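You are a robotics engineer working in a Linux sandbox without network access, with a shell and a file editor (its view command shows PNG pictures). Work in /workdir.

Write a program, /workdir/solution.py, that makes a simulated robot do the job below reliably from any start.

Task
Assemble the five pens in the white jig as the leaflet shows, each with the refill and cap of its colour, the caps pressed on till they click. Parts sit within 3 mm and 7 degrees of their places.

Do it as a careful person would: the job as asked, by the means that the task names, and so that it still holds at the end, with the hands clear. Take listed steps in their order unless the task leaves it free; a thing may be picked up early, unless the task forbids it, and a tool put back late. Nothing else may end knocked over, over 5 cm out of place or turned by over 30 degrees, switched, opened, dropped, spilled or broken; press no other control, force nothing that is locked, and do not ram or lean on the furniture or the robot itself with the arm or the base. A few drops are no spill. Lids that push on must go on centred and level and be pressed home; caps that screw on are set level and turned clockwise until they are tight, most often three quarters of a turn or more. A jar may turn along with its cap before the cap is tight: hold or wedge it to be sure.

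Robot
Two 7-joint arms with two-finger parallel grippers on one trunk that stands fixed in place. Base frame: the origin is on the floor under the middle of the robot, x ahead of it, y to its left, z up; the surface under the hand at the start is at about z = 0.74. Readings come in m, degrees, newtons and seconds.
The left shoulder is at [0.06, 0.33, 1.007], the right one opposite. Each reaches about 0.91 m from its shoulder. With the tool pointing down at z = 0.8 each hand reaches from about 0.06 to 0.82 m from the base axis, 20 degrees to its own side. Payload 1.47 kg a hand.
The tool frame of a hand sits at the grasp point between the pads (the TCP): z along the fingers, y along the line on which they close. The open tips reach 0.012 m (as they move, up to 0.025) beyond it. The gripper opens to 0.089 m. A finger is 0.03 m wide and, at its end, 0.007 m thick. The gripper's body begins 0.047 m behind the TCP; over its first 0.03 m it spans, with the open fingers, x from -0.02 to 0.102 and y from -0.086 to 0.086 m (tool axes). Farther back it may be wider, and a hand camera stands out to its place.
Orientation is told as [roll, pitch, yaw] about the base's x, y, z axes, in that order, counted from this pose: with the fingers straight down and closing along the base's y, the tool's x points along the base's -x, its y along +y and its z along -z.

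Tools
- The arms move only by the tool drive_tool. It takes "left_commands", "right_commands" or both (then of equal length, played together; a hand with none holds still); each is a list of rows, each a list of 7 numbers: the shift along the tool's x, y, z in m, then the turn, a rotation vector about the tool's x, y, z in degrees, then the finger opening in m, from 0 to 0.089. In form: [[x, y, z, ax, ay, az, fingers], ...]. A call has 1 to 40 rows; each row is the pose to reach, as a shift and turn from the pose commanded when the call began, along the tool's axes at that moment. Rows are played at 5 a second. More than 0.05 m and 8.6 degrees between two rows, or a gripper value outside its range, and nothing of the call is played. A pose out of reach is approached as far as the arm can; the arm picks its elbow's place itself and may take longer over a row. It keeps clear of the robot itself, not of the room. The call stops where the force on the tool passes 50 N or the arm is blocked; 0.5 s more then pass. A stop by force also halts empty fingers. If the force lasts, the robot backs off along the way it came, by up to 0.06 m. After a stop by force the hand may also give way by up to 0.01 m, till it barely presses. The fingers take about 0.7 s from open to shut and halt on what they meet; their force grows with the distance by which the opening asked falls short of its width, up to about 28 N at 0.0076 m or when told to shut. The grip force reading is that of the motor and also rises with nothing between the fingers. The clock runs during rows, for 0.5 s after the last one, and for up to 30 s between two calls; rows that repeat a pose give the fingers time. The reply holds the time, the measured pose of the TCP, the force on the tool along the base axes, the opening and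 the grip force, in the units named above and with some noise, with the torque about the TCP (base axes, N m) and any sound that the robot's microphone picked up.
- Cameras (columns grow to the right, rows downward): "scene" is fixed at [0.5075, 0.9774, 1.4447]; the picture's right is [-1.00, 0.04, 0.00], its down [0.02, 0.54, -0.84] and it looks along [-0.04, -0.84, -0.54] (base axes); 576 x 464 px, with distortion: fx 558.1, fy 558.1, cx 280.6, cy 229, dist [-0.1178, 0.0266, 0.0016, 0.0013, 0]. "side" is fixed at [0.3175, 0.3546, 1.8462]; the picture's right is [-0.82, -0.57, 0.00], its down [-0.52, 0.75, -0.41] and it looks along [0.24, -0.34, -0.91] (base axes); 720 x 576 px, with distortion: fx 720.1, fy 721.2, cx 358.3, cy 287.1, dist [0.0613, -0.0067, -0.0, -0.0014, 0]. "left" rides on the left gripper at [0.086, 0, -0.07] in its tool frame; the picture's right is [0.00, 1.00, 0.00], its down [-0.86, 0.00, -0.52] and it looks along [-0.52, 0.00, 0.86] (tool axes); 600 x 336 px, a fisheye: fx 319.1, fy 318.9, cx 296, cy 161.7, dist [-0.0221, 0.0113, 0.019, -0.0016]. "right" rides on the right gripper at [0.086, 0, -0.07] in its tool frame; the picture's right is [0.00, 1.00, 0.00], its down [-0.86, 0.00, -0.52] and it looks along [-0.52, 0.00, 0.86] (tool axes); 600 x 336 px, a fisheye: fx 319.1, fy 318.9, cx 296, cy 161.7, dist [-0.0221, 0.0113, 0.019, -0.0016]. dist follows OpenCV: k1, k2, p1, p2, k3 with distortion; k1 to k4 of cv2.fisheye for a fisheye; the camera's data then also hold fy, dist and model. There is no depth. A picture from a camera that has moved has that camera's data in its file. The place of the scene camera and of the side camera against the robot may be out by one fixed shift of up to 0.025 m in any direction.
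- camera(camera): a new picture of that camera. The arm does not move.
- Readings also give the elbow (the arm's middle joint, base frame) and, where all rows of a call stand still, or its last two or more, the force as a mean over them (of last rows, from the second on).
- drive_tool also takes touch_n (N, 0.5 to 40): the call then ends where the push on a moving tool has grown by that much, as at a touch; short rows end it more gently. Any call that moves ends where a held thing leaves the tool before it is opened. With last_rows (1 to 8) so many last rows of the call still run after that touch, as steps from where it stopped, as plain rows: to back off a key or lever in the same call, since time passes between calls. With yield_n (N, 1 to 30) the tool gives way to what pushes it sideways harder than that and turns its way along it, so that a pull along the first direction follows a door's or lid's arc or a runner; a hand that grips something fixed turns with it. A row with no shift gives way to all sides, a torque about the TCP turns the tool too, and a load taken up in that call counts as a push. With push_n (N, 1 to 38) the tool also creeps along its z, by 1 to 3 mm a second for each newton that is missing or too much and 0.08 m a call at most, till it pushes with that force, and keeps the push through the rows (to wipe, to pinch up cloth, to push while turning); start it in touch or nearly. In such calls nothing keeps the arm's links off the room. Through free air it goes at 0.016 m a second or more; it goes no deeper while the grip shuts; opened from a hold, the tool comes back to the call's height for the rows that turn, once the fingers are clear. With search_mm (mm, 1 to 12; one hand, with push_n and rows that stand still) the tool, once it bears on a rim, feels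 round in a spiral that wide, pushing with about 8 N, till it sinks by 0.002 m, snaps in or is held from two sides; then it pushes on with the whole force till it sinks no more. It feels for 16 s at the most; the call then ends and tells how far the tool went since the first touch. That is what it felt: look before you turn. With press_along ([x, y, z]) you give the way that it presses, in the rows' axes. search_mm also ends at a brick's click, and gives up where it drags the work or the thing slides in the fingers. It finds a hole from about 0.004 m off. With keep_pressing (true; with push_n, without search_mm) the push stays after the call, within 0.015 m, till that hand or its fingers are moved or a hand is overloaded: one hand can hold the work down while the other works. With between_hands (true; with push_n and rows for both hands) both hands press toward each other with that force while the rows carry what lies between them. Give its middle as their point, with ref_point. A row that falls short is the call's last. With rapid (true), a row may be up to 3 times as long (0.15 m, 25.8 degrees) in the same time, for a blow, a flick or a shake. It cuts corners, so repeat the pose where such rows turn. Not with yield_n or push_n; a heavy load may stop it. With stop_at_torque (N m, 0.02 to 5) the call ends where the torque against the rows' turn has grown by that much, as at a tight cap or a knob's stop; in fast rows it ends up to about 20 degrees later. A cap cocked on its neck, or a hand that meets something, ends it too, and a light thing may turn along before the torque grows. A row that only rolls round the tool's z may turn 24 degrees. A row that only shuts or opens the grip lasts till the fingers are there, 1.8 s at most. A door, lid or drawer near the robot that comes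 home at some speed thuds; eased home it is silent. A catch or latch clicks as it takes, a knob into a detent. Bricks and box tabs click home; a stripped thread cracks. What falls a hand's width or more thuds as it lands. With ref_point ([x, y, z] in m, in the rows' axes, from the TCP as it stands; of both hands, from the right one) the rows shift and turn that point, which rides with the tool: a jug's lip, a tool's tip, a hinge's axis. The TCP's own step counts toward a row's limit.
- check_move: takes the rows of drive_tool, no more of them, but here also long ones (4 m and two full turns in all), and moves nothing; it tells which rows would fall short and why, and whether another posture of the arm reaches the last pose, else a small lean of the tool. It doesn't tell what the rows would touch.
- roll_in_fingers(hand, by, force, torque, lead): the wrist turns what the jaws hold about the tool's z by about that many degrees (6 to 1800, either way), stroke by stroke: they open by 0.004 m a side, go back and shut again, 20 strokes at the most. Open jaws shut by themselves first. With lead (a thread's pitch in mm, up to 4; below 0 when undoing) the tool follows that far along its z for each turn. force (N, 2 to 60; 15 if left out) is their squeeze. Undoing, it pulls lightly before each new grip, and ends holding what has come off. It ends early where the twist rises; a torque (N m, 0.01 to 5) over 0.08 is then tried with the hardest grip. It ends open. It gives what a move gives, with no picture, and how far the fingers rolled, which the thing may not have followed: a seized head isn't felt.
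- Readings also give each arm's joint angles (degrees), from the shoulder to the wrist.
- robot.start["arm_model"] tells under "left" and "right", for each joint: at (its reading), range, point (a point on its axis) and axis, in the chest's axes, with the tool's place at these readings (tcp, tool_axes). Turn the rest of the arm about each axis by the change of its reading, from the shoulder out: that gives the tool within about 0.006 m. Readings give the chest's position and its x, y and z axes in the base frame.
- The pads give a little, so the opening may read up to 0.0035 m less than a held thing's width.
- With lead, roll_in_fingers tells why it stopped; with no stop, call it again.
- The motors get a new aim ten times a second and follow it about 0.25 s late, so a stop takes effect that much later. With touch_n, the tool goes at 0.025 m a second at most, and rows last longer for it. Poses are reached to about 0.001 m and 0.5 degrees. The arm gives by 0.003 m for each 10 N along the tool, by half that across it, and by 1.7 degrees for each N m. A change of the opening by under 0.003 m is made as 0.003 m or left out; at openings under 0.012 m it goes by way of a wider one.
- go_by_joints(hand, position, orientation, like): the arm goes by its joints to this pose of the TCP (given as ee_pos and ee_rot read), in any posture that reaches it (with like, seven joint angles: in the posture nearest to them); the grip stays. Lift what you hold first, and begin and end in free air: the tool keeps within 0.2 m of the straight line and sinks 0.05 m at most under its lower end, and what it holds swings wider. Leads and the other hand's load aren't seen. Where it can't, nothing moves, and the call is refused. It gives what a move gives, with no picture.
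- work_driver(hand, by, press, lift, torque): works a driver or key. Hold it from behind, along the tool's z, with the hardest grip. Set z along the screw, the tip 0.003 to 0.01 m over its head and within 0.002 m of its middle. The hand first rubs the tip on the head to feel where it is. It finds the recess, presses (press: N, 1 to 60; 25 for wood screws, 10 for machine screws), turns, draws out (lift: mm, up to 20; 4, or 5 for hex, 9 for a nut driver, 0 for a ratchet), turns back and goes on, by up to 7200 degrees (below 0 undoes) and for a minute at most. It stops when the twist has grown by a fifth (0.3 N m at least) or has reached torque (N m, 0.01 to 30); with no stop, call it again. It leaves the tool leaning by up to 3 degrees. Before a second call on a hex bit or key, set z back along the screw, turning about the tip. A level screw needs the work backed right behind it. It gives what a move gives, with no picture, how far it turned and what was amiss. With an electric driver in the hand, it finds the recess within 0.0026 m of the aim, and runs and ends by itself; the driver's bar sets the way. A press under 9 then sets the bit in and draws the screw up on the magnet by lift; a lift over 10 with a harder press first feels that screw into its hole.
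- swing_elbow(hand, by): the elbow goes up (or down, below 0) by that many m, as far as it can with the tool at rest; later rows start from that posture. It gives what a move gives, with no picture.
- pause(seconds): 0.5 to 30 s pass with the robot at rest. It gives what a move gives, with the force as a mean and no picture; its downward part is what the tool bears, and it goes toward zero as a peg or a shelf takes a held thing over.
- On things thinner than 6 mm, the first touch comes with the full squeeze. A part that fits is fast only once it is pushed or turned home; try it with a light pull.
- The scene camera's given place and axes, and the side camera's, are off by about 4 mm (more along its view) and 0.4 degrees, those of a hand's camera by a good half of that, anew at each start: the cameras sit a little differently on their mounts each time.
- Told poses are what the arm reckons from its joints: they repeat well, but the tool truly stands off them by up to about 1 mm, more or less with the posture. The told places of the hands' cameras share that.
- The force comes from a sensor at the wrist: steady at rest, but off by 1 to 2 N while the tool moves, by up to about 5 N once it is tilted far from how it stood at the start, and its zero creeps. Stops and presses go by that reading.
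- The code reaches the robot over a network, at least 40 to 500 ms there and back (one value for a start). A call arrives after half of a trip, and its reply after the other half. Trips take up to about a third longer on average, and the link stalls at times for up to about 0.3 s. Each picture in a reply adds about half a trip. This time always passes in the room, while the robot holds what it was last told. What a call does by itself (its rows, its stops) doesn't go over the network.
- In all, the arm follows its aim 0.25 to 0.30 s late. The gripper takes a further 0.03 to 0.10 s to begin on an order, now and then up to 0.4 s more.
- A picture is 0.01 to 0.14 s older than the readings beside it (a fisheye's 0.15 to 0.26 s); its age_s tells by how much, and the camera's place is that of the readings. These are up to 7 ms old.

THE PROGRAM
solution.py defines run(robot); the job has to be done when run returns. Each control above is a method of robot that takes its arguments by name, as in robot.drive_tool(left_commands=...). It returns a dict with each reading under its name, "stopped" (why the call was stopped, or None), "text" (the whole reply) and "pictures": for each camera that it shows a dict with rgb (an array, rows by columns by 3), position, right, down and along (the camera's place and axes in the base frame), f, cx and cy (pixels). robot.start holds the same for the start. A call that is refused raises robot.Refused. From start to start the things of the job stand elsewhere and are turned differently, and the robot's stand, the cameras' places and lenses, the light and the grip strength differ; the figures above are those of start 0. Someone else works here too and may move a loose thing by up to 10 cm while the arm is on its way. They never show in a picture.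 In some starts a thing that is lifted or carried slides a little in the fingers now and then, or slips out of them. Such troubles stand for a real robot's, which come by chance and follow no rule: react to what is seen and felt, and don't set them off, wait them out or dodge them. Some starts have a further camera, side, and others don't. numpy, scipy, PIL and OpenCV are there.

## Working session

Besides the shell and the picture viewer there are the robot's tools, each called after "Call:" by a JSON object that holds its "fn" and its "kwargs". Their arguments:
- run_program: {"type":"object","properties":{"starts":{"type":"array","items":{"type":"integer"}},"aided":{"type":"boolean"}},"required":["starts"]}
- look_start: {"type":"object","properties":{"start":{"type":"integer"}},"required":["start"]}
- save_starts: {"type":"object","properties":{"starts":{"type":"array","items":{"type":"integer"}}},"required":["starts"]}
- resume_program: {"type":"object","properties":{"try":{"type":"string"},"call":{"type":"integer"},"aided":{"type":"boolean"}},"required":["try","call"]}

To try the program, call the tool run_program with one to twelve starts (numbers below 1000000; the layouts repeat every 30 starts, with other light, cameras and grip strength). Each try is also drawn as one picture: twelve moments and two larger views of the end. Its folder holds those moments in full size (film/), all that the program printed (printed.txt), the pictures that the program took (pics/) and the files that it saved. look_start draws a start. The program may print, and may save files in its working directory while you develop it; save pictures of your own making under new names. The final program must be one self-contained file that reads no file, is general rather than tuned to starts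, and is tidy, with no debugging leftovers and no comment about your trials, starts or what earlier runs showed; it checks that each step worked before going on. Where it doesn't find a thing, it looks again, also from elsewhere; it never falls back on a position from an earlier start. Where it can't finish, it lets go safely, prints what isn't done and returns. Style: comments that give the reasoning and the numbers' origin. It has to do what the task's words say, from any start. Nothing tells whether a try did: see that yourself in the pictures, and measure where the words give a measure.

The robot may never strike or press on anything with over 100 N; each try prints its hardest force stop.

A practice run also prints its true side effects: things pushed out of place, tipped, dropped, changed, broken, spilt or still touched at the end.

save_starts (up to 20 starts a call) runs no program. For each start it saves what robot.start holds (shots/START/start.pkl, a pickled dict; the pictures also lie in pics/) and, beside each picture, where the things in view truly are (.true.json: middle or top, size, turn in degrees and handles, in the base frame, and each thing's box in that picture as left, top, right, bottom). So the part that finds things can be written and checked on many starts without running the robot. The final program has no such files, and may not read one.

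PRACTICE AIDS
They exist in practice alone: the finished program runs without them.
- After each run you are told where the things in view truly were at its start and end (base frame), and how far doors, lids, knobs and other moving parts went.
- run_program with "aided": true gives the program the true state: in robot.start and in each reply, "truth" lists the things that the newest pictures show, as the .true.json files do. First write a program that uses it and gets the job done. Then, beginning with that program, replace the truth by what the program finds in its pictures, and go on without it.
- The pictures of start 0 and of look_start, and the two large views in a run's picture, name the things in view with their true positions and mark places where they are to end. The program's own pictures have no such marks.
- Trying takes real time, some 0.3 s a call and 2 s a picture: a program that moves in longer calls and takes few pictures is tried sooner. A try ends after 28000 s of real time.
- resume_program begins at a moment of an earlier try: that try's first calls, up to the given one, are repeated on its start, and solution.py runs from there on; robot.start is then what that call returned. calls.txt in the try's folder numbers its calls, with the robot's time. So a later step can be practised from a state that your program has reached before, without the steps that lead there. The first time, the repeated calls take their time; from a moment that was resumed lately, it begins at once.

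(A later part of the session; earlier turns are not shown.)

```bash
cd /workdir && cat src/f_cell.py src/g_plan.py
```

```text
# ---------------------------------------------------------------- finding things
CLOSE = 55 * MM                     # with the TCP this far above a part, the camera still takes in all of it


class Cell:
    """The work place and what is known of it."""

    def __init__(self, robot):
        self.link = Link(robot)
        self.left, self.right = self.hands = Hand(self.link, "left"), Hand(self.link, "right")
        self.racks = {self.right: Rack((RING, CAP), TABLE + 14 * MM),
                      self.left: Rack((BARREL, REFILL), TABLE + 36 * MM)}
        self.parts = [part for rack in self.racks.values() for part in rack.parts]
        self.jig = self.leaflet = None

    def things(self, without=None):
        """All whose place is known, but for one rack and what stands in it."""
        racks = [rack for rack in self.racks.values() if rack.found and rack is not without]
        return [self.jig, *racks, *(part for rack in racks for part in rack.stored),
                *(part for part in self.parts if part.state in (LOOSE, SET))]

    def obstacles(self, point, part=None):
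        """The solids near a point, but for the part to be gripped and what stands in line with the point."""
        def counts(solid):
            if isinstance(solid, Cylinder) and solid.axis[2] > UPRIGHT:
                if np.linalg.norm((solid.foot + (solid.low + solid.high) / 2 * solid.axis - point)[:2]) < 8 * MM:
                    return False
            return solid.distance(level(point, TABLE)[None])[0] < 0.2

        # The leaflet leans back by 30 degrees. Its ends are not known, but no part lies under it.
        edge = self.jig.at(max(self.leaflet, self.jig.behind(point) + 0.02), 0, TABLE)
        leaflet = Cylinder(edge, turn(self.jig.yaw) @ [-0.866, 0, 0.5], -1, 0, 1)
        return [leaflet, *filter(counts, solids_of(thing for thing in self.things() if thing is not part).values())]

    def in_pen(self, kind, pen):
        return next((part for part in self.parts if (part.state, part.kind, part.pen) == (SET, kind, pen)), None)

    def seat(self, part):
        return level(self.jig.hole(part.pen), part.kind.seated)

    def use(self, hand):
        """Only one hand is over the work at a time."""
        for other in self.hands:
            if other is not hand:
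                other.park()
        return hand

    def nearest(self, point):
        """The hand at work, unless the other one is clearly nearer."""
        return self.use(min(self.hands, key=lambda hand: np.linalg.norm(point - hand.shoulder) + 0.02 * hand.parked))

    # ---- at the start

    def search(self, hand, find, places, what):
        """Look down on the table from one place after the other until find(view) gives something."""
        for place in places:
            pose = self.use(hand).facing(np.array(place), -10)
            hand.travel(pose._replace(yaw=min(pose.yaw, 0)), OVERHEAD, opening=WIDE)
            found = find(hand.look())
            if found:
                return found
        raise Trouble(f"{what} is nowhere to be seen")

    def calibrate(self, hand, twist):
        """Find the jig, then the camera's true place on the hand from views of it all round.

        Returns the colours of the dots.
        """
        places = [(x, hand.side * y, 1.02) for x in (0.53, 0.62, 0.43) for y in (0.04, -0.08, 0.16)]
        jig = self.search(hand, Jig.find, places, "the jig")
        inward = unit(level(hand.shoulder - jig.middle, 0))
        low = hand.facing(level(jig.middle, 0.92) + 0.02 * inward, twist).position
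        # Turns on the spot show the tool's axis; height and lean tell shift from tilt.
        poses = [hand.facing(low, twist - swing) for swing in (0, 45, 90)]
        poses += [hand.facing(low + 0.09 * UP + 0.03 * inward, twist - 20),
                  hand.facing(low - 0.03 * UP, twist, -25), hand.facing(low - 0.03 * UP, twist)]
        views = []
        for pose in poses:
            hand.go(pose)
            views.append(hand.look())
        # The told mount is a few mm out, so the jig is first fitted to each view by itself.
        seen = [jig.moved(*fit(lambda values: (jig.moved(*values).outlines(view), ()), [4 * MM, 4 * MM, 1])[0])
                for view in views]
        mount, jig = self.adjust(views, seen)

        def trace(values):
            moved = jig.moved(*values[6:])
            return [line for view in views for line in moved.outlines(view.mounted(mount + values[:6]))], ()

        values, support = fit(trace, [2 * MM] * 3 + [0.3] * 3 + [2 * MM] * 2 + [0.5], search=False)
        if support < 0.7:
            raise Trouble(f"the {hand.name} camera's views of the jig do not agree")
        hand.mount, jig = mount + values[:6], jig.moved(*values[6:])
        self.jig = self.jig or jig
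        hand.offset = hand.offset + self.jig.middle - jig.middle
        self.leaflet = jig.find_leaflet(views[3].mounted(hand.mount))
        view = views[0].mounted(hand.mount)
        white = np.array([jig.dot(pen) + PITCH / 2 * LEFT for pen in range(1, PENS)])
        hand.gain = view.gain = 150 / np.median(view.lookup(view.raw, view.project(white)), axis=0)
        return view.colours(view.project(jig.spots()[PENS:]))

    @staticmethod
    def adjust(views, seen):
        """The mount and the one jig that explain where the jig appeared in each view."""
        def misfit(values):
            points = seen[0].moved(*values[6:]).spots()
            return np.concatenate([(view.mounted(values[:6]).project(points) - view.project(jig.spots())).ravel()
                                   for view, jig in zip(views, seen)] + [values / spread])

        spread = np.array([3 * MM] * 3 + [0.3] * 3 + [5 * MM] * 2 + [1])
        values = least_squares(misfit, np.zeros(9), x_scale=spread, loss="soft_l1").x
        return values[:6], seen[0].moved(*values[6:])

    def find_rack(self, hand, twist=-10):
        """Search for this hand's rack, at its last known place first. Returns a close view of it."""
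        rack = self.racks[hand]
        things = self.things(without=rack)
        places = [(x, hand.side * y, 1.04) for y in (0.22, 0.34, 0.10) for x in (0.50, 0.62, 0.38)]
        if rack.found:
            places.insert(0, level(rack.middle - 0.06 * AHEAD, 1.04))
        self.search(hand, lambda view: rack.find(view, things), places, rack.name)
        # Seen from aside of the rows, the parts do not hide each other.
        yaw = min(rack.yaw - 35, hand.bearing(rack.middle)) + twist
        hand.go(hand.within_reach(Pose(level(rack.middle, 0.96) - 0.02 * turn(yaw)[:, 0], 0, yaw)))
        view = hand.look()
        if not (rack.follow([view], things) or rack.find(view, things)):
            raise Trouble(f"{rack.name} is lost again")
        return view

    def read_colours(self, rack, view, dots):
        """Give each barrel, refill and cap the pen whose dot has its colour."""
        for kind in rack.kinds:
            if kind is RING:
                continue
            parts = [part for part in rack.parts if part.kind is kind]
            paints = [view.colours(part.face(view, self.things())) for part in parts]
            unlike = np.array([np.linalg.norm(chroma(np.median(paint, axis=0)) - chroma(dots), axis=1)
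                               if len(paint) > 3 else np.ones(PENS) for paint in paints])
            pens = linear_sum_assignment(unlike)[1]
            # Four clear colours also settle the fifth.
            if np.sum(unlike[range(PENS), pens] < np.sort(unlike)[:, 1]) < PENS - 1:
                raise Trouble(f"the colours of the {kind.name}s are unclear")
            for part, pen in zip(parts, pens):
                colour = chroma(dots[pen])
                part.pen, part.tint = pen, unit(colour) if np.linalg.norm(colour) > 0.15 else DARK

    def survey(self, hand):
        """Calibrate a hand and get to know its rack; from other sides if that fails."""
        for twist in (-8, -25, -45):
            try:
                dots = self.calibrate(hand, twist)
                return self.read_colours(self.racks[hand], self.find_rack(hand, twist), dots)
            except Trouble as trouble:
                print(f"Looking again: {trouble}.")
        raise Trouble(f"the {hand.name} hand cannot make out the kit")

    # ---- during the work

    def look_down(self, hand, place, height, twist):
        """A view of a place, with the open hand over it at this height or as low as there is room."""
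        solids = self.obstacles(place)
        poses = (hand.facing(level(place, height + lift), twist) for lift in np.arange(0, 0.3, 5 * MM))
        hand.travel(next(pose for pose in poses if room(pose, WIDE, solids).min() > 12 * MM), opening=WIDE)
        return hand.look()

    def orbit(self, place, height):
        """Views from four sides, by turning the hand on the spot."""
        hand, twists = self.nearest(place), [-10, -100, -190, -280]
        return [self.look_down(hand, place, height, twist)
                for twist in (twists[::-1] if hand.yaw - hand.bearing(place) < -150 else twists)]

    def close_views(self, part):
        return self.orbit(part.middle, max(part.foot[2], part.top[2]) + CLOSE)

    def seek(self, part):
        """Find a part whose place is in doubt: where it last was, then all round the jig."""
        others = [self.jig.at(x, y) for x in (-0.16, 0.02) for y in (0, 0.2, -0.2)]
        for place in [part.foot, *sorted(others, key=lambda other: np.linalg.norm(other - part.foot))]:
            views = self.orbit(place, OVERHEAD)
            for hand, rack in self.racks.items():
                near = np.linalg.norm((rack.middle - place)[:2]) < ROLL
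                if near and not rack.follow(views, self.things(without=rack)):
                    self.find_rack(hand)
            likely = [part.placed(foot) for foot in (part.rack.home(part), self.seat(part))]
            for guess in find_strays(part, views, self.things(), place, likely, SEEN / 2)[:2]:
                views = self.close_views(guess)
                for found in find_strays(part, views, self.things(), guess.middle, likely, SEEN)[:1]:
                    at_home = found.upright and np.linalg.norm(found.top - likely[0].top) < 5 * MM
                    part.foot, part.axis, part.state = found.foot, found.axis, STORED if at_home else LOOSE
                    return True
        return False

    def sight_pen(self, view, pen, held=()):
        """Measure the hole of a pen and what stands in it. Returns the hole's middle and whether all was seen."""
        things = [*self.things(), *held]
        filled = [other for other in range(PENS) if self.in_pen(BARREL, other)]
        values, support = fit(lambda values: (self.jig.moved(*values, 0).outlines(view, filled), things), [MM, MM])
        hole = self.jig.moved(*values * (support > SEEN), 0).hole(pen)
        barrel, refill, ring, cap = (self.in_pen(kind, pen) for kind in KINDS)
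        supports = []
        if cap:                     # it hides the rest
            return hole, cap.locate([view], cap.swaying(MM, 2 * MM), things) > SEEN
        if barrel:                  # it rocks in its hole
            top, barrel.foot = barrel.top, level(hole, BARREL.seated)
            if ring:                # it hides most of the barrel, and rides on it with 1 mm of play
                supports.append(ring.locate([view], shifting(1.5 * MM), things))
                barrel.axis = unit(ring.foot - barrel.foot)
                barrel.locate([view], barrel.swaying(0.5 * MM, 0.7 * MM), things)
            else:
                barrel.axis = unit(top - barrel.foot)
                supports.append(barrel.locate([view], barrel.swaying(0.7 * MM, 1.5 * MM), things))
        if refill:                  # it leans on the neck
            refill.foot, refill.axis = barrel.at(REFILL.seated - BARREL.seated), barrel.axis
            supports.append(refill.locate([view], refill.swaying(0.7 * MM, 3 * MM), things))
        return hole, min(supports, default=1) > SEEN

    def sight_clip(self, cap):
        """Measure a cap on its pen from the side of its clip. Returns the hole's middle."""
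        hand, side = self.nearest(cap.top), cap.clip
        for _ in range(12):
            twist = (side - 180 - hand.bearing(cap.top)) % 360 - 360       # the camera stands opposite to the yaw
            view = self.look_down(hand, cap.middle, cap.top[2] + CLOSE, twist)
            hole, seen = self.sight_pen(view, cap.pen)
            clip = cap.find_clip(view) if seen else None
            if clip is not None and abs(wrap(clip - side)) < 12:
                cap.clip = clip
                return hole
            side = side + 40 if clip is None else clip
        raise Trouble(f"the clip of {cap} is not seen")


# ---------------------------------------------------------------- how to take hold
GAP = 10 * MM                       # the fingers open this much wider than a part
HOVER = 25 * MM                     # a part is carried this far above what it has to pass
OPEN_TABLE = -0.16                  # from the jig's holes, about halfway to the table's edge
SLANT = 45                          # the most that the tool may lean before its camera or wrist comes too low


class Hold(namedtuple("Hold", "foot axis station")):
    """How a part lies in the fingers: its foot and axis in the tool frame, and where on it the pads are."""

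    @property
    def lean(self):
        """How far the tool has to lean outward for the part to be upright."""
        return np.degrees(np.arctan2(-self.axis[0], -self.axis[2]))

    def carrying(self, foot, yaw):
        """The tool's pose that holds the part upright with its foot at this place."""
        pose = Pose(foot, -self.lean, yaw)
        return pose.at(foot - pose.axes @ self.foot)

    def taking(self, part, yaw):
        """The tool's pose that gets this hold on the part where it is."""
        ahead, _, up = UP if part.upright else part.axis @ turn(yaw)
        pose = Pose(part.foot, wrap(np.degrees(np.arctan2(ahead, up)) - self.lean), yaw)
        return pose.at(part.at(self.station) - pose.axes @ (self.foot + self.station * self.axis))


def end_hold(kind, lean, tips, aside=0.0):
    """From its top end: the part so far aside of the middle of the pads, which reach down to tips."""
    axis = tool_axes(0, -lean, 0).T @ UP
    station = (max(tips, 0) + min(kind.length, tips + 2 * PAD)) / 2
    # The corner of the pad on the camera's side is the hand's lowest point.
    depth = (station - tips + np.array([PAD - aside, 0, FINGERTIP]) @ axis) / axis[2]
    return Hold(np.array([aside, 0, depth]) - station * axis, axis, station)


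def cross_hold(kind, lean, station):
    """From its side: the lowest corners of the pads just reach the table that the part lies on."""
    axis = tool_axes(0, -lean, 0).T @ UP
    below = np.sign(lean) * np.cross(LEFT, axis)
    corner = np.array([PAD * np.sign(below[0].round(3)), 0, FINGERTIP])
    return Hold(corner - (kind.width / 2 + 0.5 * MM) * below - station * axis, axis, station)


def grips(part):
    """The ways to hold a part as (price, hold, gap). Prices weigh against strain and crowding."""
    kind = part.kind
    holds = [(0.4 * lean, end_hold(kind, lean, kind.tips)) for lean in range(0, STEEP, 4)]
    if part.state != LOOSE:
        return [(price, hold, GAP) for price, hold in holds]
    # On bare ground, or in a crowd, the fingertips cannot go so far down. Beside
    # a wall, or in a leaning tool, only a corner of the pads gets at the part.
    shallow, corner = max(kind.length - 12 * MM, MM), PAD - 5 * MM
    holds += [(5, end_hold(kind, 0, shallow)), (8, end_hold(kind, 0, shallow, -corner))]
    holds += [(8 + 0.4 * lean, end_hold(kind, lean, shallow, corner)) for lean in range(0, STEEP, 4)]
    if not part.upright:
        holds.append((10, cross_hold(kind, SLANT, kind.station)))
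        # With any other hold the part cannot be stood upright, and has to be laid down anew first.
        low, high = kind.sections[0][:2]
        stations = np.linspace(low, high, 7)[1:-1]
        for side, tilt, station in itertools.product((1, -1), range(-SLANT, SLANT + 1, 15), stations):
            price = 30 + 0.1 * abs(tilt) + 0.15 * abs(station - kind.length / 2) / MM
            if side * (90 + tilt) != SLANT:
                holds.append((price, cross_hold(kind, side * (90 + tilt), station)))
    return sorted([(price + extra, hold, gap) for price, hold in holds for extra, gap in ((0, GAP), (6, GAP / 2))],
                  key=lambda grip: grip[0])


def easiest(hand, poses, lift, opening, solids):
    """The pose with the least strain for the arm and the most room for the hand, as (cost, pose)."""
    best = np.inf, None
    for strain, pose in sorted(((hand.strain(pose, lift), pose) for pose in poses), key=lambda pair: pair[0]):
        if strain >= best[0]:
            break
        # Fingertips may just touch what a part lies on. Otherwise 4 mm of room are safe, and 8 welcome.
        gaps = room(pose.at(pose.position + 3 * MM * UP), opening, solids) / MM
        if gaps.min() > 1.5 and lowest(pose) > TABLE - 2 * MM and abs(pose.pitch) < SLANT + 5:
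            cost = strain + np.sum(8 * np.maximum(4 - gaps, 0) + 0.5 * np.maximum(8 - gaps, 0))
            best = min(best, (cost, pose), key=lambda pair: pair[0])
    return best


Plan = namedtuple("Plan", "cost hand hold gap take put")     # take, put: yaws; put is None for laying down
ALL_ROUND = np.arange(-420, 100, 5)
TURNS = np.array([-720, -360, 0])


class Planner(Cell):
    """Chooses hands, holds and yaws."""

    def skyline(self):
        """The height at which a part's foot is carried."""
        return HOVER + max([JIG_TOP] + [thing.top[2] for thing in self.things() if isinstance(thing, Part)])

    def yaws(self, part):
        """The choices of yaw as (price, yaws for taking, yaws for setting)."""
        if part.kind is CAP and part.state == STORED:
            # The clip points along the rack, and has to point away from the dot. Both yaws
            # are thus off by the same angle; past 25 degrees the clip would meet a pad.
            return [(0.1 * abs(off), part.rack.yaw + off + TURNS, self.jig.yaw + off + TURNS)
                    for off in sorted(range(-25, 26, 5), key=abs)]
        if part.state == SET:       # a cap that is turned with its pen, by a quarter turn at the most
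            stroke = np.clip(wrap(self.jig.yaw - part.clip), -90, 90)
            return [(20 * max(abs(np.sin(np.radians(yaw - part.clip))) - 0.4, 0), [yaw], [yaw + stroke])
                    for yaw in ALL_ROUND]
        return [(0, ALL_ROUND if part.upright else heading(part.axis) + np.arange(-540, 181, 180), ALL_ROUND)]

    def plan(self, part):
        """The best way to take the part from where it is, and to set it if that hold allows."""
        kind, seat, high = part.kind, self.seat(part), self.skyline()
        at_part, at_seat = self.obstacles(part.middle, part), self.obstacles(seat, part)
        freed = level(seat, min(kind.freed, kind.entry))
        random = np.random.default_rng(part.misses)
        best = Plan(np.inf, *[None] * 5)
        for (price, hold, gap), hand, (extra, takes, puts) in itertools.product(
                grips(part), self.hands, self.yaws(part)):
            # Each rack has its hand. After a miss, chance brings other holds into play.
            own = self.racks[hand] is part.rack if part.state == STORED else not hand.parked
            cost = price + extra + (0 if own else 20 if part.state == STORED else 3) + 5 * part.misses * random.random()
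            if cost >= best.cost:
                continue
            trouble, take = easiest(hand, [hold.taking(part, yaw) for yaw in takes], high - part.foot[2],
                                    kind.width + gap, at_part)
            cost, put = cost + trouble, None
            if cost < best.cost and -1 < hold.lean < SLANT + 1:
                trouble, put = easiest(hand, [hold.carrying(freed, yaw) for yaw in puts], high - freed[2],
                                       kind.width + GAP, at_seat)
                cost += trouble
            if cost < best.cost:
                best = Plan(cost, hand, hold, gap, take.yaw, put and put.yaw)
        return best

    def raking(self, part):
        """How to draw a fallen part toward free table under the shut fingertips: (hand, first pose, last pose)."""
        solids, kind = self.obstacles(part.middle, part), part.kind
        line = part.at(np.linspace(0, kind.length, 12))
        side, open_table = across(part.axis)[0], self.jig.at(OPEN_TABLE, 0, TABLE)

        def gaps(shift):
            return np.min([solid.distance(line + shift) for solid in solids], axis=0)

        def worth(shift):
            """50 mm from all else a part is free."""
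            return (np.minimum(gaps(shift), 50 * MM).mean() - 0.03 * np.linalg.norm(shift)
                    - 0.1 * np.linalg.norm(part.middle + shift - open_table))

        # The part may graze what it touches already, but must not be drawn into anything.
        shifts, tight = [], min(gaps(0 * UP).min(), kind.width / 2) - MM
        for way in heading(side) + np.arange(0, 360, 10):
            steps = np.outer(np.arange(4, 121, 4) * MM, turn(way)[:, 0])
            shifts += itertools.takewhile(lambda shift: gaps(shift).min() > tight and abs(shift @ side) < 22 * MM, steps)
        shifts = sorted((shift for shift in shifts if worth(shift) > worth(0 * UP) + MM), key=worth, reverse=True)

        # The fingertips lie across the part. Beside a wall only their very edge gets onto its crest.
        starts = []
        for hand, station, aside in itertools.product(self.hands, np.linspace(*kind.sections[0][:2], 7)[1:-1],
                                                      np.array([0, 6, -6, 11, -11, 14.5, -14.5]) * MM):
            crest = part.at(kind.length if part.upright else station) + (part.bulge + FINGERTIP) * UP
            for yaw in heading(side) + np.arange(-540, 181, 180):
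                cost, pose = easiest(hand, [Pose(crest + aside * side, 0, yaw)], HOVER, 0, solids)
                off_middle = (abs(aside) + abs(station - kind.length / 2) / 5) / MM
                starts += [(cost + hand.parked + off_middle, hand, aside, pose)] * bool(pose)
        for shift, (_, hand, aside, pose) in itertools.product(shifts, sorted(starts, key=lambda start: start[0])):
            roll = shift @ side     # what rolls goes half as far as the fingertips, and falls back under them
            if abs(aside + roll) < max(PAD - 3 * MM, abs(aside) + 0.1 * MM):
                path = between(pose, [pose.at(pose.position + shift + roll * side)], 10 * MM)
                if all(easiest(hand, [stop], HOVER, 0, solids)[1] for stop in path[::-1]):
                    return hand, pose, path[-1]
        return None

    def over(self, hand, point):
        """The easiest pose with the middle between the fingertips at this point."""
        for lean in range(0, STEEP, 4):
            poses = [Pose(point, -lean, yaw) for yaw in ALL_ROUND]
            poses = [pose.at(point - FINGERTIP * pose.axes[:, 2]) for pose in poses]
            cost, pose = easiest(hand, poses, HOVER, 0, self.obstacles(point))
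            if cost < 10:
                return pose
        raise Trouble(f"the {hand.name} hand cannot get over {point.round(3)}")
```

```bash
cd /workdir && cat src/h_work.py src/z_dev.py exp/e3.py tmp/rk.py
```

```text
# ---------------------------------------------------------------- the work
TRIES = 16                          # picks and searches for one part


class Assembly(Planner):
    """The steps of the job."""

    def __init__(self, robot):
        super().__init__(robot)
        self.hold = None            # of the part that a hand has at present

    # ---- picking

    def sight(self, view, part):
        """Measure a part that is about to be gripped."""
        modes = part.sliding(1.5 * MM) if part.state == LOOSE else part.swaying(0.5 * MM, 1.5 * MM)
        if part.locate([view], modes, self.things()) < SEEN:
            raise Trouble(f"{part} is not where it was")

    def grasp(self, part, plan):
        """Shut the fingers on a part as planned."""
        if plan.hand is None:
            raise Trouble(f"no hand can get at {part}")
        hand, kind = self.use(plan.hand), part.kind
        pose = plan.hold.taking(part, plan.take)
        above = pose.position[2] + max(part.foot[2], part.top[2]) + (15 if part.upright else 30) * MM - lowest(pose)
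        hand.travel(pose.at_height(above), opening=kind.width + plan.gap)
        view = hand.look()
        if part.state == STORED:
            part.rack.follow([view], self.things(without=part.rack))
        self.sight(view, part)
        # If the rack was moved, a neighbour may stand in the part's place.
        if np.sum(view.lookup(view.likeness(part.tint), part.face(view, self.things())) - 0.25) < 0:
            raise Trouble(f"something else is in the place of {part}")
        pose, aim = plan.hold.taking(part, plan.take), part.at(plan.hold.station)
        hand.go(pose.at_height(above))
        hand.follow([pose], 5 * MM, touch_n=4)
        if hand.position[2] > pose.position[2] + 2.5 * MM:
            raise Trouble(f"the fingers met something above {part}")
        # Things may have been moved meanwhile, so the fingers shut only on what is seen between them.
        if part.upright:
            self.sight(hand.look(), part)
        if np.linalg.norm(part.at(plan.hold.station) - aim) > 3 * MM:
            raise Trouble(f"{part} has moved")
        hand.grip(0)
        # A cap's clip adds 3 mm where a pad meets it.
        if not -2 * MM < hand.opening - kind.width < (4.5 if kind is CAP else 2) * MM:
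            hand.grip(kind.width + plan.gap)
            raise Trouble(f"the fingers missed {part}")
        flat = [1, 0, 1]            # the pads centre it
        self.hold = Hold(flat * (hand.axes.T @ (part.foot - hand.position)), unit(flat * (hand.axes.T @ part.axis)),
                         plan.hold.station)

    def rake(self, part, hand, first, last):
        """Press lightly on a part and draw it along."""
        self.use(hand).travel(first.at(first.position + HOVER * UP), opening=0)
        hand.follow([first.at(first.position - 4 * MM * UP)], 2 * MM, touch_n=3)
        if hand.position[2] > first.position[2] + 5 * MM:
            raise Trouble(f"the fingers met something above {part}")
        height = hand.position[2] - 2.5 * MM    # the arm gives, so this makes about 3 N
        hand.follow([first.at_height(height), last.at_height(height)], 5 * MM, touch_n=10)
        part.foot, part.state = hand.position, LOST

    def put_down(self, hand):
        """Lay what the hand holds on free table, as flat as may be, with its foot away from the robot."""
        part, hold = hand.held, self.hold
        solids = solids_of(self.things()).values()
        place = max((self.jig.at(x, y, TABLE) for x in (OPEN_TABLE, -0.2) for y in (0, 0.04, -0.04, 0.08, -0.08)),
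                    key=lambda place: min(0.1, *(solid.distance(place[None])[0] for solid in solids)))
        if part.kind in (RING, CAP) and abs(hold.lean) < STEEP:         # these can stand
            pitch, yaw = -hold.lean, 0
        else:
            lying = 90 if hold.lean > -SLANT / 2 else -90
            pitch, yaw = np.clip(lying - hold.lean, -SLANT, SLANT), self.jig.yaw + 90 + lying
        pose = Pose(place, pitch, hand.bearing(place) - 180 + wrap(yaw - hand.bearing(place) + 180))
        laid = part.placed(pose.axes @ hold.foot, pose.axes @ hold.axis)        # counted from the TCP
        below = min(min(laid.foot[2], laid.top[2]) - laid.bulge, lowest(pose.at_height(0)))
        pose = pose.at(level(place - laid.middle, TABLE - below))
        hand.travel(pose.at(pose.position + HOVER * UP), OVERHEAD)
        hand.follow([pose.at(pose.position - MM * UP)], 3 * MM, touch_n=3)
        hand.grip(part.kind.width + GAP)
        part.foot, part.state = place, LOST

    # ---- setting

    def sight_held(self, hand, view, doubt):
        """Measure how the part lies in the fingers now.

        One camera cannot tell every motion from every other. But a part slides
        downward, by its weight, and a bump turns it about where it is gripped.
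        """
        part, hold = hand.held, self.hold
        part.foot, part.axis = hand.position + hand.axes @ hold.foot, hand.axes @ hold.axis
        side, length = hand.axes[:, 1], part.kind.length
        ahead = np.cross(side, part.axis)
        swing = np.radians(4 if doubt else 1) * ahead
        aside = (0.8 if doubt else 0.4) * MM * side
        modes = [(6 * MM * UP, 6 * MM * UP), (-hold.station * swing, (length - hold.station) * swing),
                 (0.5 * MM * ahead, 0.5 * MM * ahead), (aside, aside), (0.005 * length * side, 0 * UP)]
        if part.locate([view], modes, ()) < SEEN:
            raise Trouble(f"{part} is not seen in the fingers")
        self.hold = hold._replace(foot=hand.axes.T @ (part.foot - hand.position), axis=hand.axes.T @ part.axis)

    def way_in(self, part, hole):
        """The way of the part's foot, from above what it has to pass down to where it is let go."""
        kind = part.kind
        if kind is BARREL:
            return [level(hole, JIG_TOP + 10 * MM), level(hole, kind.freed)]
        neck = self.in_pen(BARREL, part.pen).top
        if kind is REFILL:
            return [neck + 10 * MM * UP, level(neck, kind.freed)]
        # Ring and cap first catch the leaning refill's top, then draw it to the barrel's axis.
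        catch = level(0.8 * self.in_pen(REFILL, part.pen).top + 0.2 * neck, REFILL_TOP)
        return [catch + 10 * MM * UP, catch - 6 * MM * UP, neck + 8 * MM * UP, level(neck, kind.freed)]

    def lower(self, hand, yaw, stray):
        """Carry the held part to its pen and lower it into its place. Returns the hole's middle."""
        part = hand.held
        kind, hole = part.kind, self.jig.hole(part.pen)
        # The way leads in front of the jig, not over the pens.
        start, end = ((point - self.jig.middle) @ turn(self.jig.yaw)[:, 1] for point in (hand.position, hole))
        via = [self.hold.carrying(self.jig.at(-0.1, y, self.skyline()), yaw)
               for y in (np.clip(start, -0.12, 0.12), end)]
        hover = self.hold.carrying(level(hole, kind.entry + HOVER), yaw)
        hand.travel(hover, via[0].position[2], via)
        for attempt in range(7):
            view = hand.look()
            self.sight_held(hand, view, stray or attempt > 0)
            hole, _ = self.sight_pen(view, part.pen, [part])
            # After two misses the aim itself is in doubt, so the tries go round it.
            aside = turn(100 * attempt)[:, 0] * (0.4 * attempt * MM if attempt > 1 else 0)
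            poses = [self.hold.carrying(foot + aside, yaw) for foot in self.way_in(part, hole)]
            hand.go(poses[0])
            hand.follow(poses[1:], 3 * MM, touch_n=4)
            if (hand.position + hand.axes @ self.hold.foot)[2] < kind.caught:
                return hole
            hand.rise(poses[0].position[2], 10 * MM)
            hand.go(self.hold.carrying(level(hole, kind.entry + HOVER), yaw))
        raise Trouble(f"{part} does not go into its place")

    def press(self, hand, pose, limit):
        """Push down in steps of about 2 N till the click or this force; then take the load off.

        Each step also takes back how far the arm has given way to the side.
        """
        def step(down):
            hand.drive([hand.row(pose.at_height(hand.position[2] - down))] * 2)

        zero, start, clicks = hand.load, hand.position[2], self.link.clicks
        for _ in range(25):
            step(2 * MM)
            if self.link.clicks > clicks or hand.load - zero > limit or start - hand.position[2] > 8 * MM:
                break
        for _ in range(6):
            if hand.load - zero < 2:
                break
            step(-min(0.6 * (hand.load - zero), 6) * MM)

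    def set_held(self, hand, yaw, stray):
        """Put the held part in its place, press a cap on if the hold is firm enough, and let go."""
        part, clicks = hand.held, self.link.clicks
        kind = part.kind
        hole = self.lower(hand, yaw, stray)
        upright = self.hold.carrying(hole, yaw)
        if kind is CAP and self.hold.lean < STEEP and self.link.clicks == clicks:
            self.press(hand, upright, 30)
        if kind in (RING, CAP):     # these leave the pen as they were led
            hand.follow([upright.at_height(hand.position[2])])
        hand.grip(kind.width + GAP)
        part.foot, part.axis, part.state = level(hole, kind.seated), UP, LOST
        hand.rise(max(part.top[2], kind.entry, hand.position[2] - FINGERTIP) + 15 * MM + FINGERTIP)
        self.confirm(hand, part)

    def confirm(self, hand, part):
        """Look whether the part and those below it sit in their places."""
        view_point = level(self.seat(part), max(part.top[2], part.kind.entry) + 15 * MM)
        if abs(hand.pose.pitch) > STEEP or np.linalg.norm(hand.position - view_point) > 2 * FINGERTIP:
            hand.travel(self.over(hand, view_point), opening=part.kind.width + GAP)
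        part.state, part.clip = SET, self.jig.yaw
        if not self.sight_pen(hand.look(), part.pen)[1]:
            raise Trouble(f"{part} is not seen in its place")

    def push(self, part, limit):
        """Press on the top of a standing part with the shut fingertips."""
        hand, clicks = self.nearest(part.top), self.link.clicks
        pose = self.over(hand, part.top)
        hand.travel(pose.at(pose.position + 12 * MM * UP), opening=0)
        hand.follow([pose.at(pose.position - 4 * MM * UP)], 2 * MM, touch_n=3)
        if self.link.clicks == clicks:
            self.press(hand, pose, limit)
        hand.rise(pose.position[2] + 15 * MM, 10 * MM)

    def twist(self, cap, hole):
        """Take a finished pen by its cap, stand it upright and turn its clip the right way."""
        plan = self.plan(cap)
        self.grasp(cap, plan)
        foot, hand = level(hole, cap.foot[2]), plan.hand
        try:
            hand.follow([self.hold.carrying(foot, yaw) for yaw in np.linspace(plan.take, plan.put, 5)], touch_n=20)
        finally:
            hand.grip(CAP.width + GAP)
        cap.foot, cap.axis, cap.clip = foot, UP, cap.clip + hand.yaw - plan.take

    # ---- one part, and all of them

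    def advance(self, part):
        """Do what brings the part nearer to its seat from where it is."""
        kind, seat = part.kind, self.seat(part)
        if part.state == LOOSE and part.upright and np.linalg.norm((part.top - seat)[:2]) < 10 * MM:
            if abs(part.foot[2] - kind.seated) < 3.5 * MM:              # it fell into its place
                return self.confirm(self.nearest(seat), part)
            if kind is REFILL and part.foot[2] < kind.caught and part.misses < 3:       # it hangs in the barrel
                self.push(part, 4)
                part.state = LOST
                return None
        stray, plan = part.state == LOOSE, self.plan(part)
        if stray and plan.cost > 60:            # more than laying it down anew, plus a pad within 2 mm of something
            stroke = self.raking(part)
            if stroke:
                return self.rake(part, *stroke)
        self.grasp(part, plan)
        plan.hand.held, part.state = part, HELD
        return self.put_down(plan.hand) if plan.put is None else self.set_held(plan.hand, plan.put, stray)

    def let_go(self):
        """Put down what a hand still holds."""
        for hand in self.hands:
            if hand.held:
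                try:
                    self.put_down(hand)
                except Trouble as trouble:
                    print(f"Letting go: {trouble}.")
                    hand.grip(hand.opening + GAP)

    def install(self, part):
        """Bring a part to its seat from wherever it is or falls. Returns whether that worked."""
        clicks = self.link.clicks
        for _ in range(TRIES):
            try:
                if part.state == LOST and not self.seek(part):
                    print(f"Searched everywhere for {part}.")
                    return False
                self.advance(part)
                if part.state == SET and part.kind is CAP and self.link.clicks == clicks:
                    self.push(part, 28)
                    if self.link.clicks == clicks:
                        raise Trouble(f"{part} did not click")
                if part.state == SET:
                    return True
            except Trouble as trouble:
                print(f"Trying again: {trouble}.")
                self.let_go()
                part.state, part.misses = LOST, part.misses + 1
        return False

    def true_up(self, cap):
        """A pen can lean and spin in its hole. Bring it within half the allowed 7 degrees, and 2 of the 3 mm."""
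        for _ in range(TRIES):
            try:
                hole = self.sight_clip(cap)
                if abs(wrap(cap.clip - self.jig.yaw)) < 3.5 and np.linalg.norm((cap.middle - hole)[:2]) < 2 * MM:
                    return True
                self.twist(cap, hole)
            except Trouble as trouble:
                print(f"Trying again: {trouble}.")
                cap.misses += 1
        return False

    def work(self):
        """Do the job, kind by kind as the leaflet shows. Returns what is not done."""
        for hand in self.hands:
            hand.park()
        for hand in self.racks:
            self.survey(hand)
        undone = {}
        for kind in KINDS:
            for part in self.parts:
                if part.kind is kind and part.pen not in undone and not self.install(part):
                    undone[part.pen] = f"{part} is not in its place"
        for pen in range(PENS):
            if pen not in undone and not self.true_up(self.in_pen(CAP, pen)):
                undone[pen] = f"pen {pen + 1} does not stand true"
        return list(undone.values())


def run(robot):
    job = Assembly(robot)
    try:
        undone = job.work()
    except Trouble as trouble:
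        undone = [str(trouble)]
    for hand in job.hands:
        hand.park()
    print("Not done: " + "; ".join(undone) + "." if undone else "All five pens are assembled.")




# ======== development hooks (not part of the final program)
import pickle, time, traceback, functools
np.set_printoptions(suppress=True,linewidth=250)
_N=[0]; _CELL=[None]; _TRUTH=[None]
def _f(v):
    if isinstance(v,Hold): return f"Hold(foot {np.round(v.foot*1000,1)} lean {v.lean:.1f} side {np.degrees(v.axis[1]):.1f} st {v.station*1000:.0f})"
    if isinstance(v,Hand): return v.name
    if isinstance(v,Pose): return f'Pose({v.position.round(4)} p{v.pitch:.0f} y{v.yaw:.0f})'
    if isinstance(v,Part): return f"{v}[{v.state} mid {v.middle.round(4)} ax {v.axis.round(2)}]"
    if isinstance(v,tuple): return '('+', '.join(_f(a) for a in v)+')'
    if isinstance(v,np.ndarray): return str(v.round(4)).replace('\n','')
    if isinstance(v,View): return 'view'
    if isinstance(v,float): return '%.4g'%v
    return str(v)
_LOG=open('log.txt','w')
def _log(*a): print('%6.1f'%_CELL[0].link.reading['time_s'],*a,file=_LOG,flush=True)
_init=Cell.__init__
def _i(self,robot): _init(self,robot); _CELL[0]=self
Cell.__init__=_i
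def _picture(self,camera):
    r=self.robot.camera(camera=camera); _TRUTH[0]=r.get('truth'); self.last=r['pictures'][camera]; return self.last
Link.picture=_picture
_lk=Hand.look
def _look(self):
    view=_lk(self); _N[0]+=1; c=_CELL[0]; view.n=_N[0]
    pickle.dump(dict(picture=self.link.last,position=self.position,axes=self.axes,opening=self.opening,mount=self.mount,gain=self.gain,offset=self.offset,truth=_TRUTH[0],hand=self.name,
        leaflet=c.leaflet,jig=c.jig and (*c.jig.middle[:2],c.jig.yaw),racks=[(r.found,r.pose) for r in c.racks.values()],
        parts=[(p.state,p.pen,p.foot,p.axis,p.tint,p.misses) for p in c.parts],hold=getattr(c,'hold',None) and tuple(c.hold)),open('v%03d.pkl'%_N[0],'wb'))
    _log('   look',_N[0],self.name,_f(self.position),self.read('ee_rot'))
    return view
Hand.look=_look
_call=Link.call
def _c(self,control,**a):
    try: s=_call(self,control,**a)
    except Trouble: _log('   REFUSED',control,a); raise
    r=self.reading; n=a.get('hand') or ('left' if 'left_commands' in a else 'right'); g={k:v for k,v in a.items() if 'commands' not in k and control=='drive_tool'}
    _log('   drive' if s or g or r.get('heard') or abs(r[n+'_contact_force'][2])>3 else '     .',control[:2],len(a.get(n+'_commands',())),g,r[n+'_ee_pos'],r[n+'_ee_rot'],'F',r[n+'_contact_force'],'op',r[n+'_opening'],'J',np.round(r[n+'_joint angles']).astype(int),(s or '')[:70],r.get('heard') or '')
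    return s
Link.call=_c
def _true(p,r=0.015):
    e=''
    for th in _TRUTH[0] or []:
        if p.kind.name in th['name'] and 'centre' in th and np.linalg.norm(np.array(th['centre'])-p.middle)<r:
            e=f"true-est {np.round((np.array(th['centre'])-p.middle)*1000,1)} tilt {th['tilt']} yaw {th.get('yaw')}"
    return e
_loc=Part.locate
def _l(self,views,modes,things,**k):
    f,t=self.foot,self.top; s=_loc(self,views,modes,things,**k)
    if 'least' not in k: _log('   locate',self,'%.2f'%s,'dfoot',np.round((self.foot-f)*1000,1),'dtop',np.round((self.top-t)*1000,1),'tilt %.1f'%np.degrees(np.arccos(self.axis[2])),_true(self))
    return s
Part.locate=_l
def _wrap(cls,name,after=None):
    f=getattr(cls,name)
    def g(self,*a,**k):
        t=time.process_time(); r=f(self,*a,**k); _log(name,*[str(x) for x in a if isinstance(x,Part)],'->',_f(r),after(self,*a) if after else '','(%.1fs)'%(time.process_time()-t)); return r
    setattr(cls,name,g)
_wrap(Planner,'plan')
_wrap(Planner,'raking')
_wrap(Cell,'sight_clip',lambda s,p:'CLIP %.1f off %s'%(wrap(p.clip-s.jig.yaw),np.round((p.middle-s.jig.hole(p.pen))[:2]*1000,1))+_true(p))
for n in ('grasp','sight_held'): _wrap(Assembly,n,lambda s,*a:_f(s.hold))
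for n in ('set_held','put_down','press','push','install','twist','true_up','rake'): _wrap(Assembly,n)
_wrap(Cell,'seek',lambda s,p:_f(p)+_true(p,0.03))
_wrap(Cell,'calibrate',lambda s,h,*a:(_f(h.mount),_f(h.offset),_f(s.jig.middle),_f(s.jig.yaw),_f(h.gain),_f(s.leaflet)))
_wrap(Cell,'read_colours',lambda s,r,*a:[int(p.pen) for p in r.parts])
_wrap(Rack,'find',lambda s,*a:_f(s.pose)); _wrap(Rack,'follow',lambda s,*a:_f(s.pose))
_ti=Trouble.__init__
def _t(self,*a): _ti(self,*a); _log('TROUBLE',*a); _log(_CELL[0].link.reading['text'][:1500] if 'reach' in a[0] else '')
Trouble.__init__=_t
_print=print
def print(*a,**k): _log("PRINT",*a); (a[0].startswith(("Trying","Letting")) or _print(*a,"[v%d]"%_N[0]))
_fs=find_strays
def find_strays(part,views,things,around,likely,least):
    t=time.process_time(); r=_fs(part,views,things,around,likely,least); _log('strays',views[0].n,[_f(p) for p in r],'(%.1fs)'%(time.process_time()-t)); return r
# forced drops: DROPS = {kind name: how many}
_DROP={}
def _arm(cell,counts):
    rng=np.random.default_rng(int(abs(cell.link.reading['left_ee_pos'][0])*1e4)+counts.get('seed',0))
    for kind in KINDS:
        for k in rng.permutation(5)[:counts.get(kind.name,0)]: _DROP[kind.name,int(k)]=rng.uniform(0.05,1)
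_dr=Hand.drive
def _d(self,rows,**g):
    p=self.held; key=p and (p.kind.name,p.slot)
    if key in _DROP and not g and np.linalg.norm(rows[-1][:2])>0.06:
        k=int(_DROP.pop(key)*(len(rows)-3)); R=[[*map(float,r),0.0 if i<k else 0.032] for i,r in enumerate(rows)]
        self.link.call('drive_tool',**{self.name+'_commands':R}); _log('FORCED DROP',p,k,len(rows)); rows=[[0]*6]
    return _dr(self,rows,**g)
Hand.drive=_d
DROPS={}
_wk=Assembly.work
def _w(self): _arm(self,DROPS); return _wk(self)
Assembly.work=_w
DROPS.update(barrel=1,refill=1,ring=1,cap=1)
import sys; sys.path.insert(0,'/workdir')
from dv import *
import re
print(len(hand_points(0.024)))
def cases(run):
    for d in sorted(glob.glob('/workdir/runs/%03d_start*'%run)):
        st=d.split('start')[1]; n=0; seen=[]
        for l in open(d+'/log.txt'):
            m=re.search(r'look (\d+)',l)
            if m: n=int(m[1])
            m=re.search(r'seek the (\w+) of pen (\d) -> True .*\[loose mid \[(.*?)\] ax \[(.*?)\]',l)
            if m:
                mid=np.array(m[3].split(),float)
                if any(np.linalg.norm(mid-x)<0.01 for x in seen): continue
                seen.append(mid); c=world(rv(run,n,st)); p=[p for p in c.parts if p.kind.name==m[1] and p.pen==int(m[2])-1][0]
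                p.axis=unit(np.array(m[4].split(),float)); p.foot=mid-p.axis*p.kind.length/2; p.state=LOOSE; p.misses=1; c.leaflet={"13":.206,"11":.082,"7":.136}.get(st,.2)
                yield st,n,c,p
if __name__=='__main__':
  for st,n,c,p in cases(20):
    t=time.time(); pl=c.plan(p); s='%s:%d %s %s ax%s cost %.0f'%(st,n,p.kind.name,np.round((p.middle-level(c.jig.middle,TABLE))*1000).astype(int),p.axis.round(1),pl.cost)
    if pl.hand: s+=' %s lean %.0f take %.0f put %s'%(pl.hand.name[0],pl.hold.lean,pl.take,pl.put)
    s+=' (%.0fs)'%(time.time()-t); t=time.time()
    if pl.cost>60:
        r=c.raking(p); s+=' RAKE '+(str((r[0].name[0],np.round((r[1].position-p.middle)*1000).astype(int),round(r[1].yaw),np.round((r[2].position-r[1].position)*1000).astype(int))) if r else 'none')+' (%.0fs)'%(time.time()-t)
    print(s.replace('array',''),flush=True)
```

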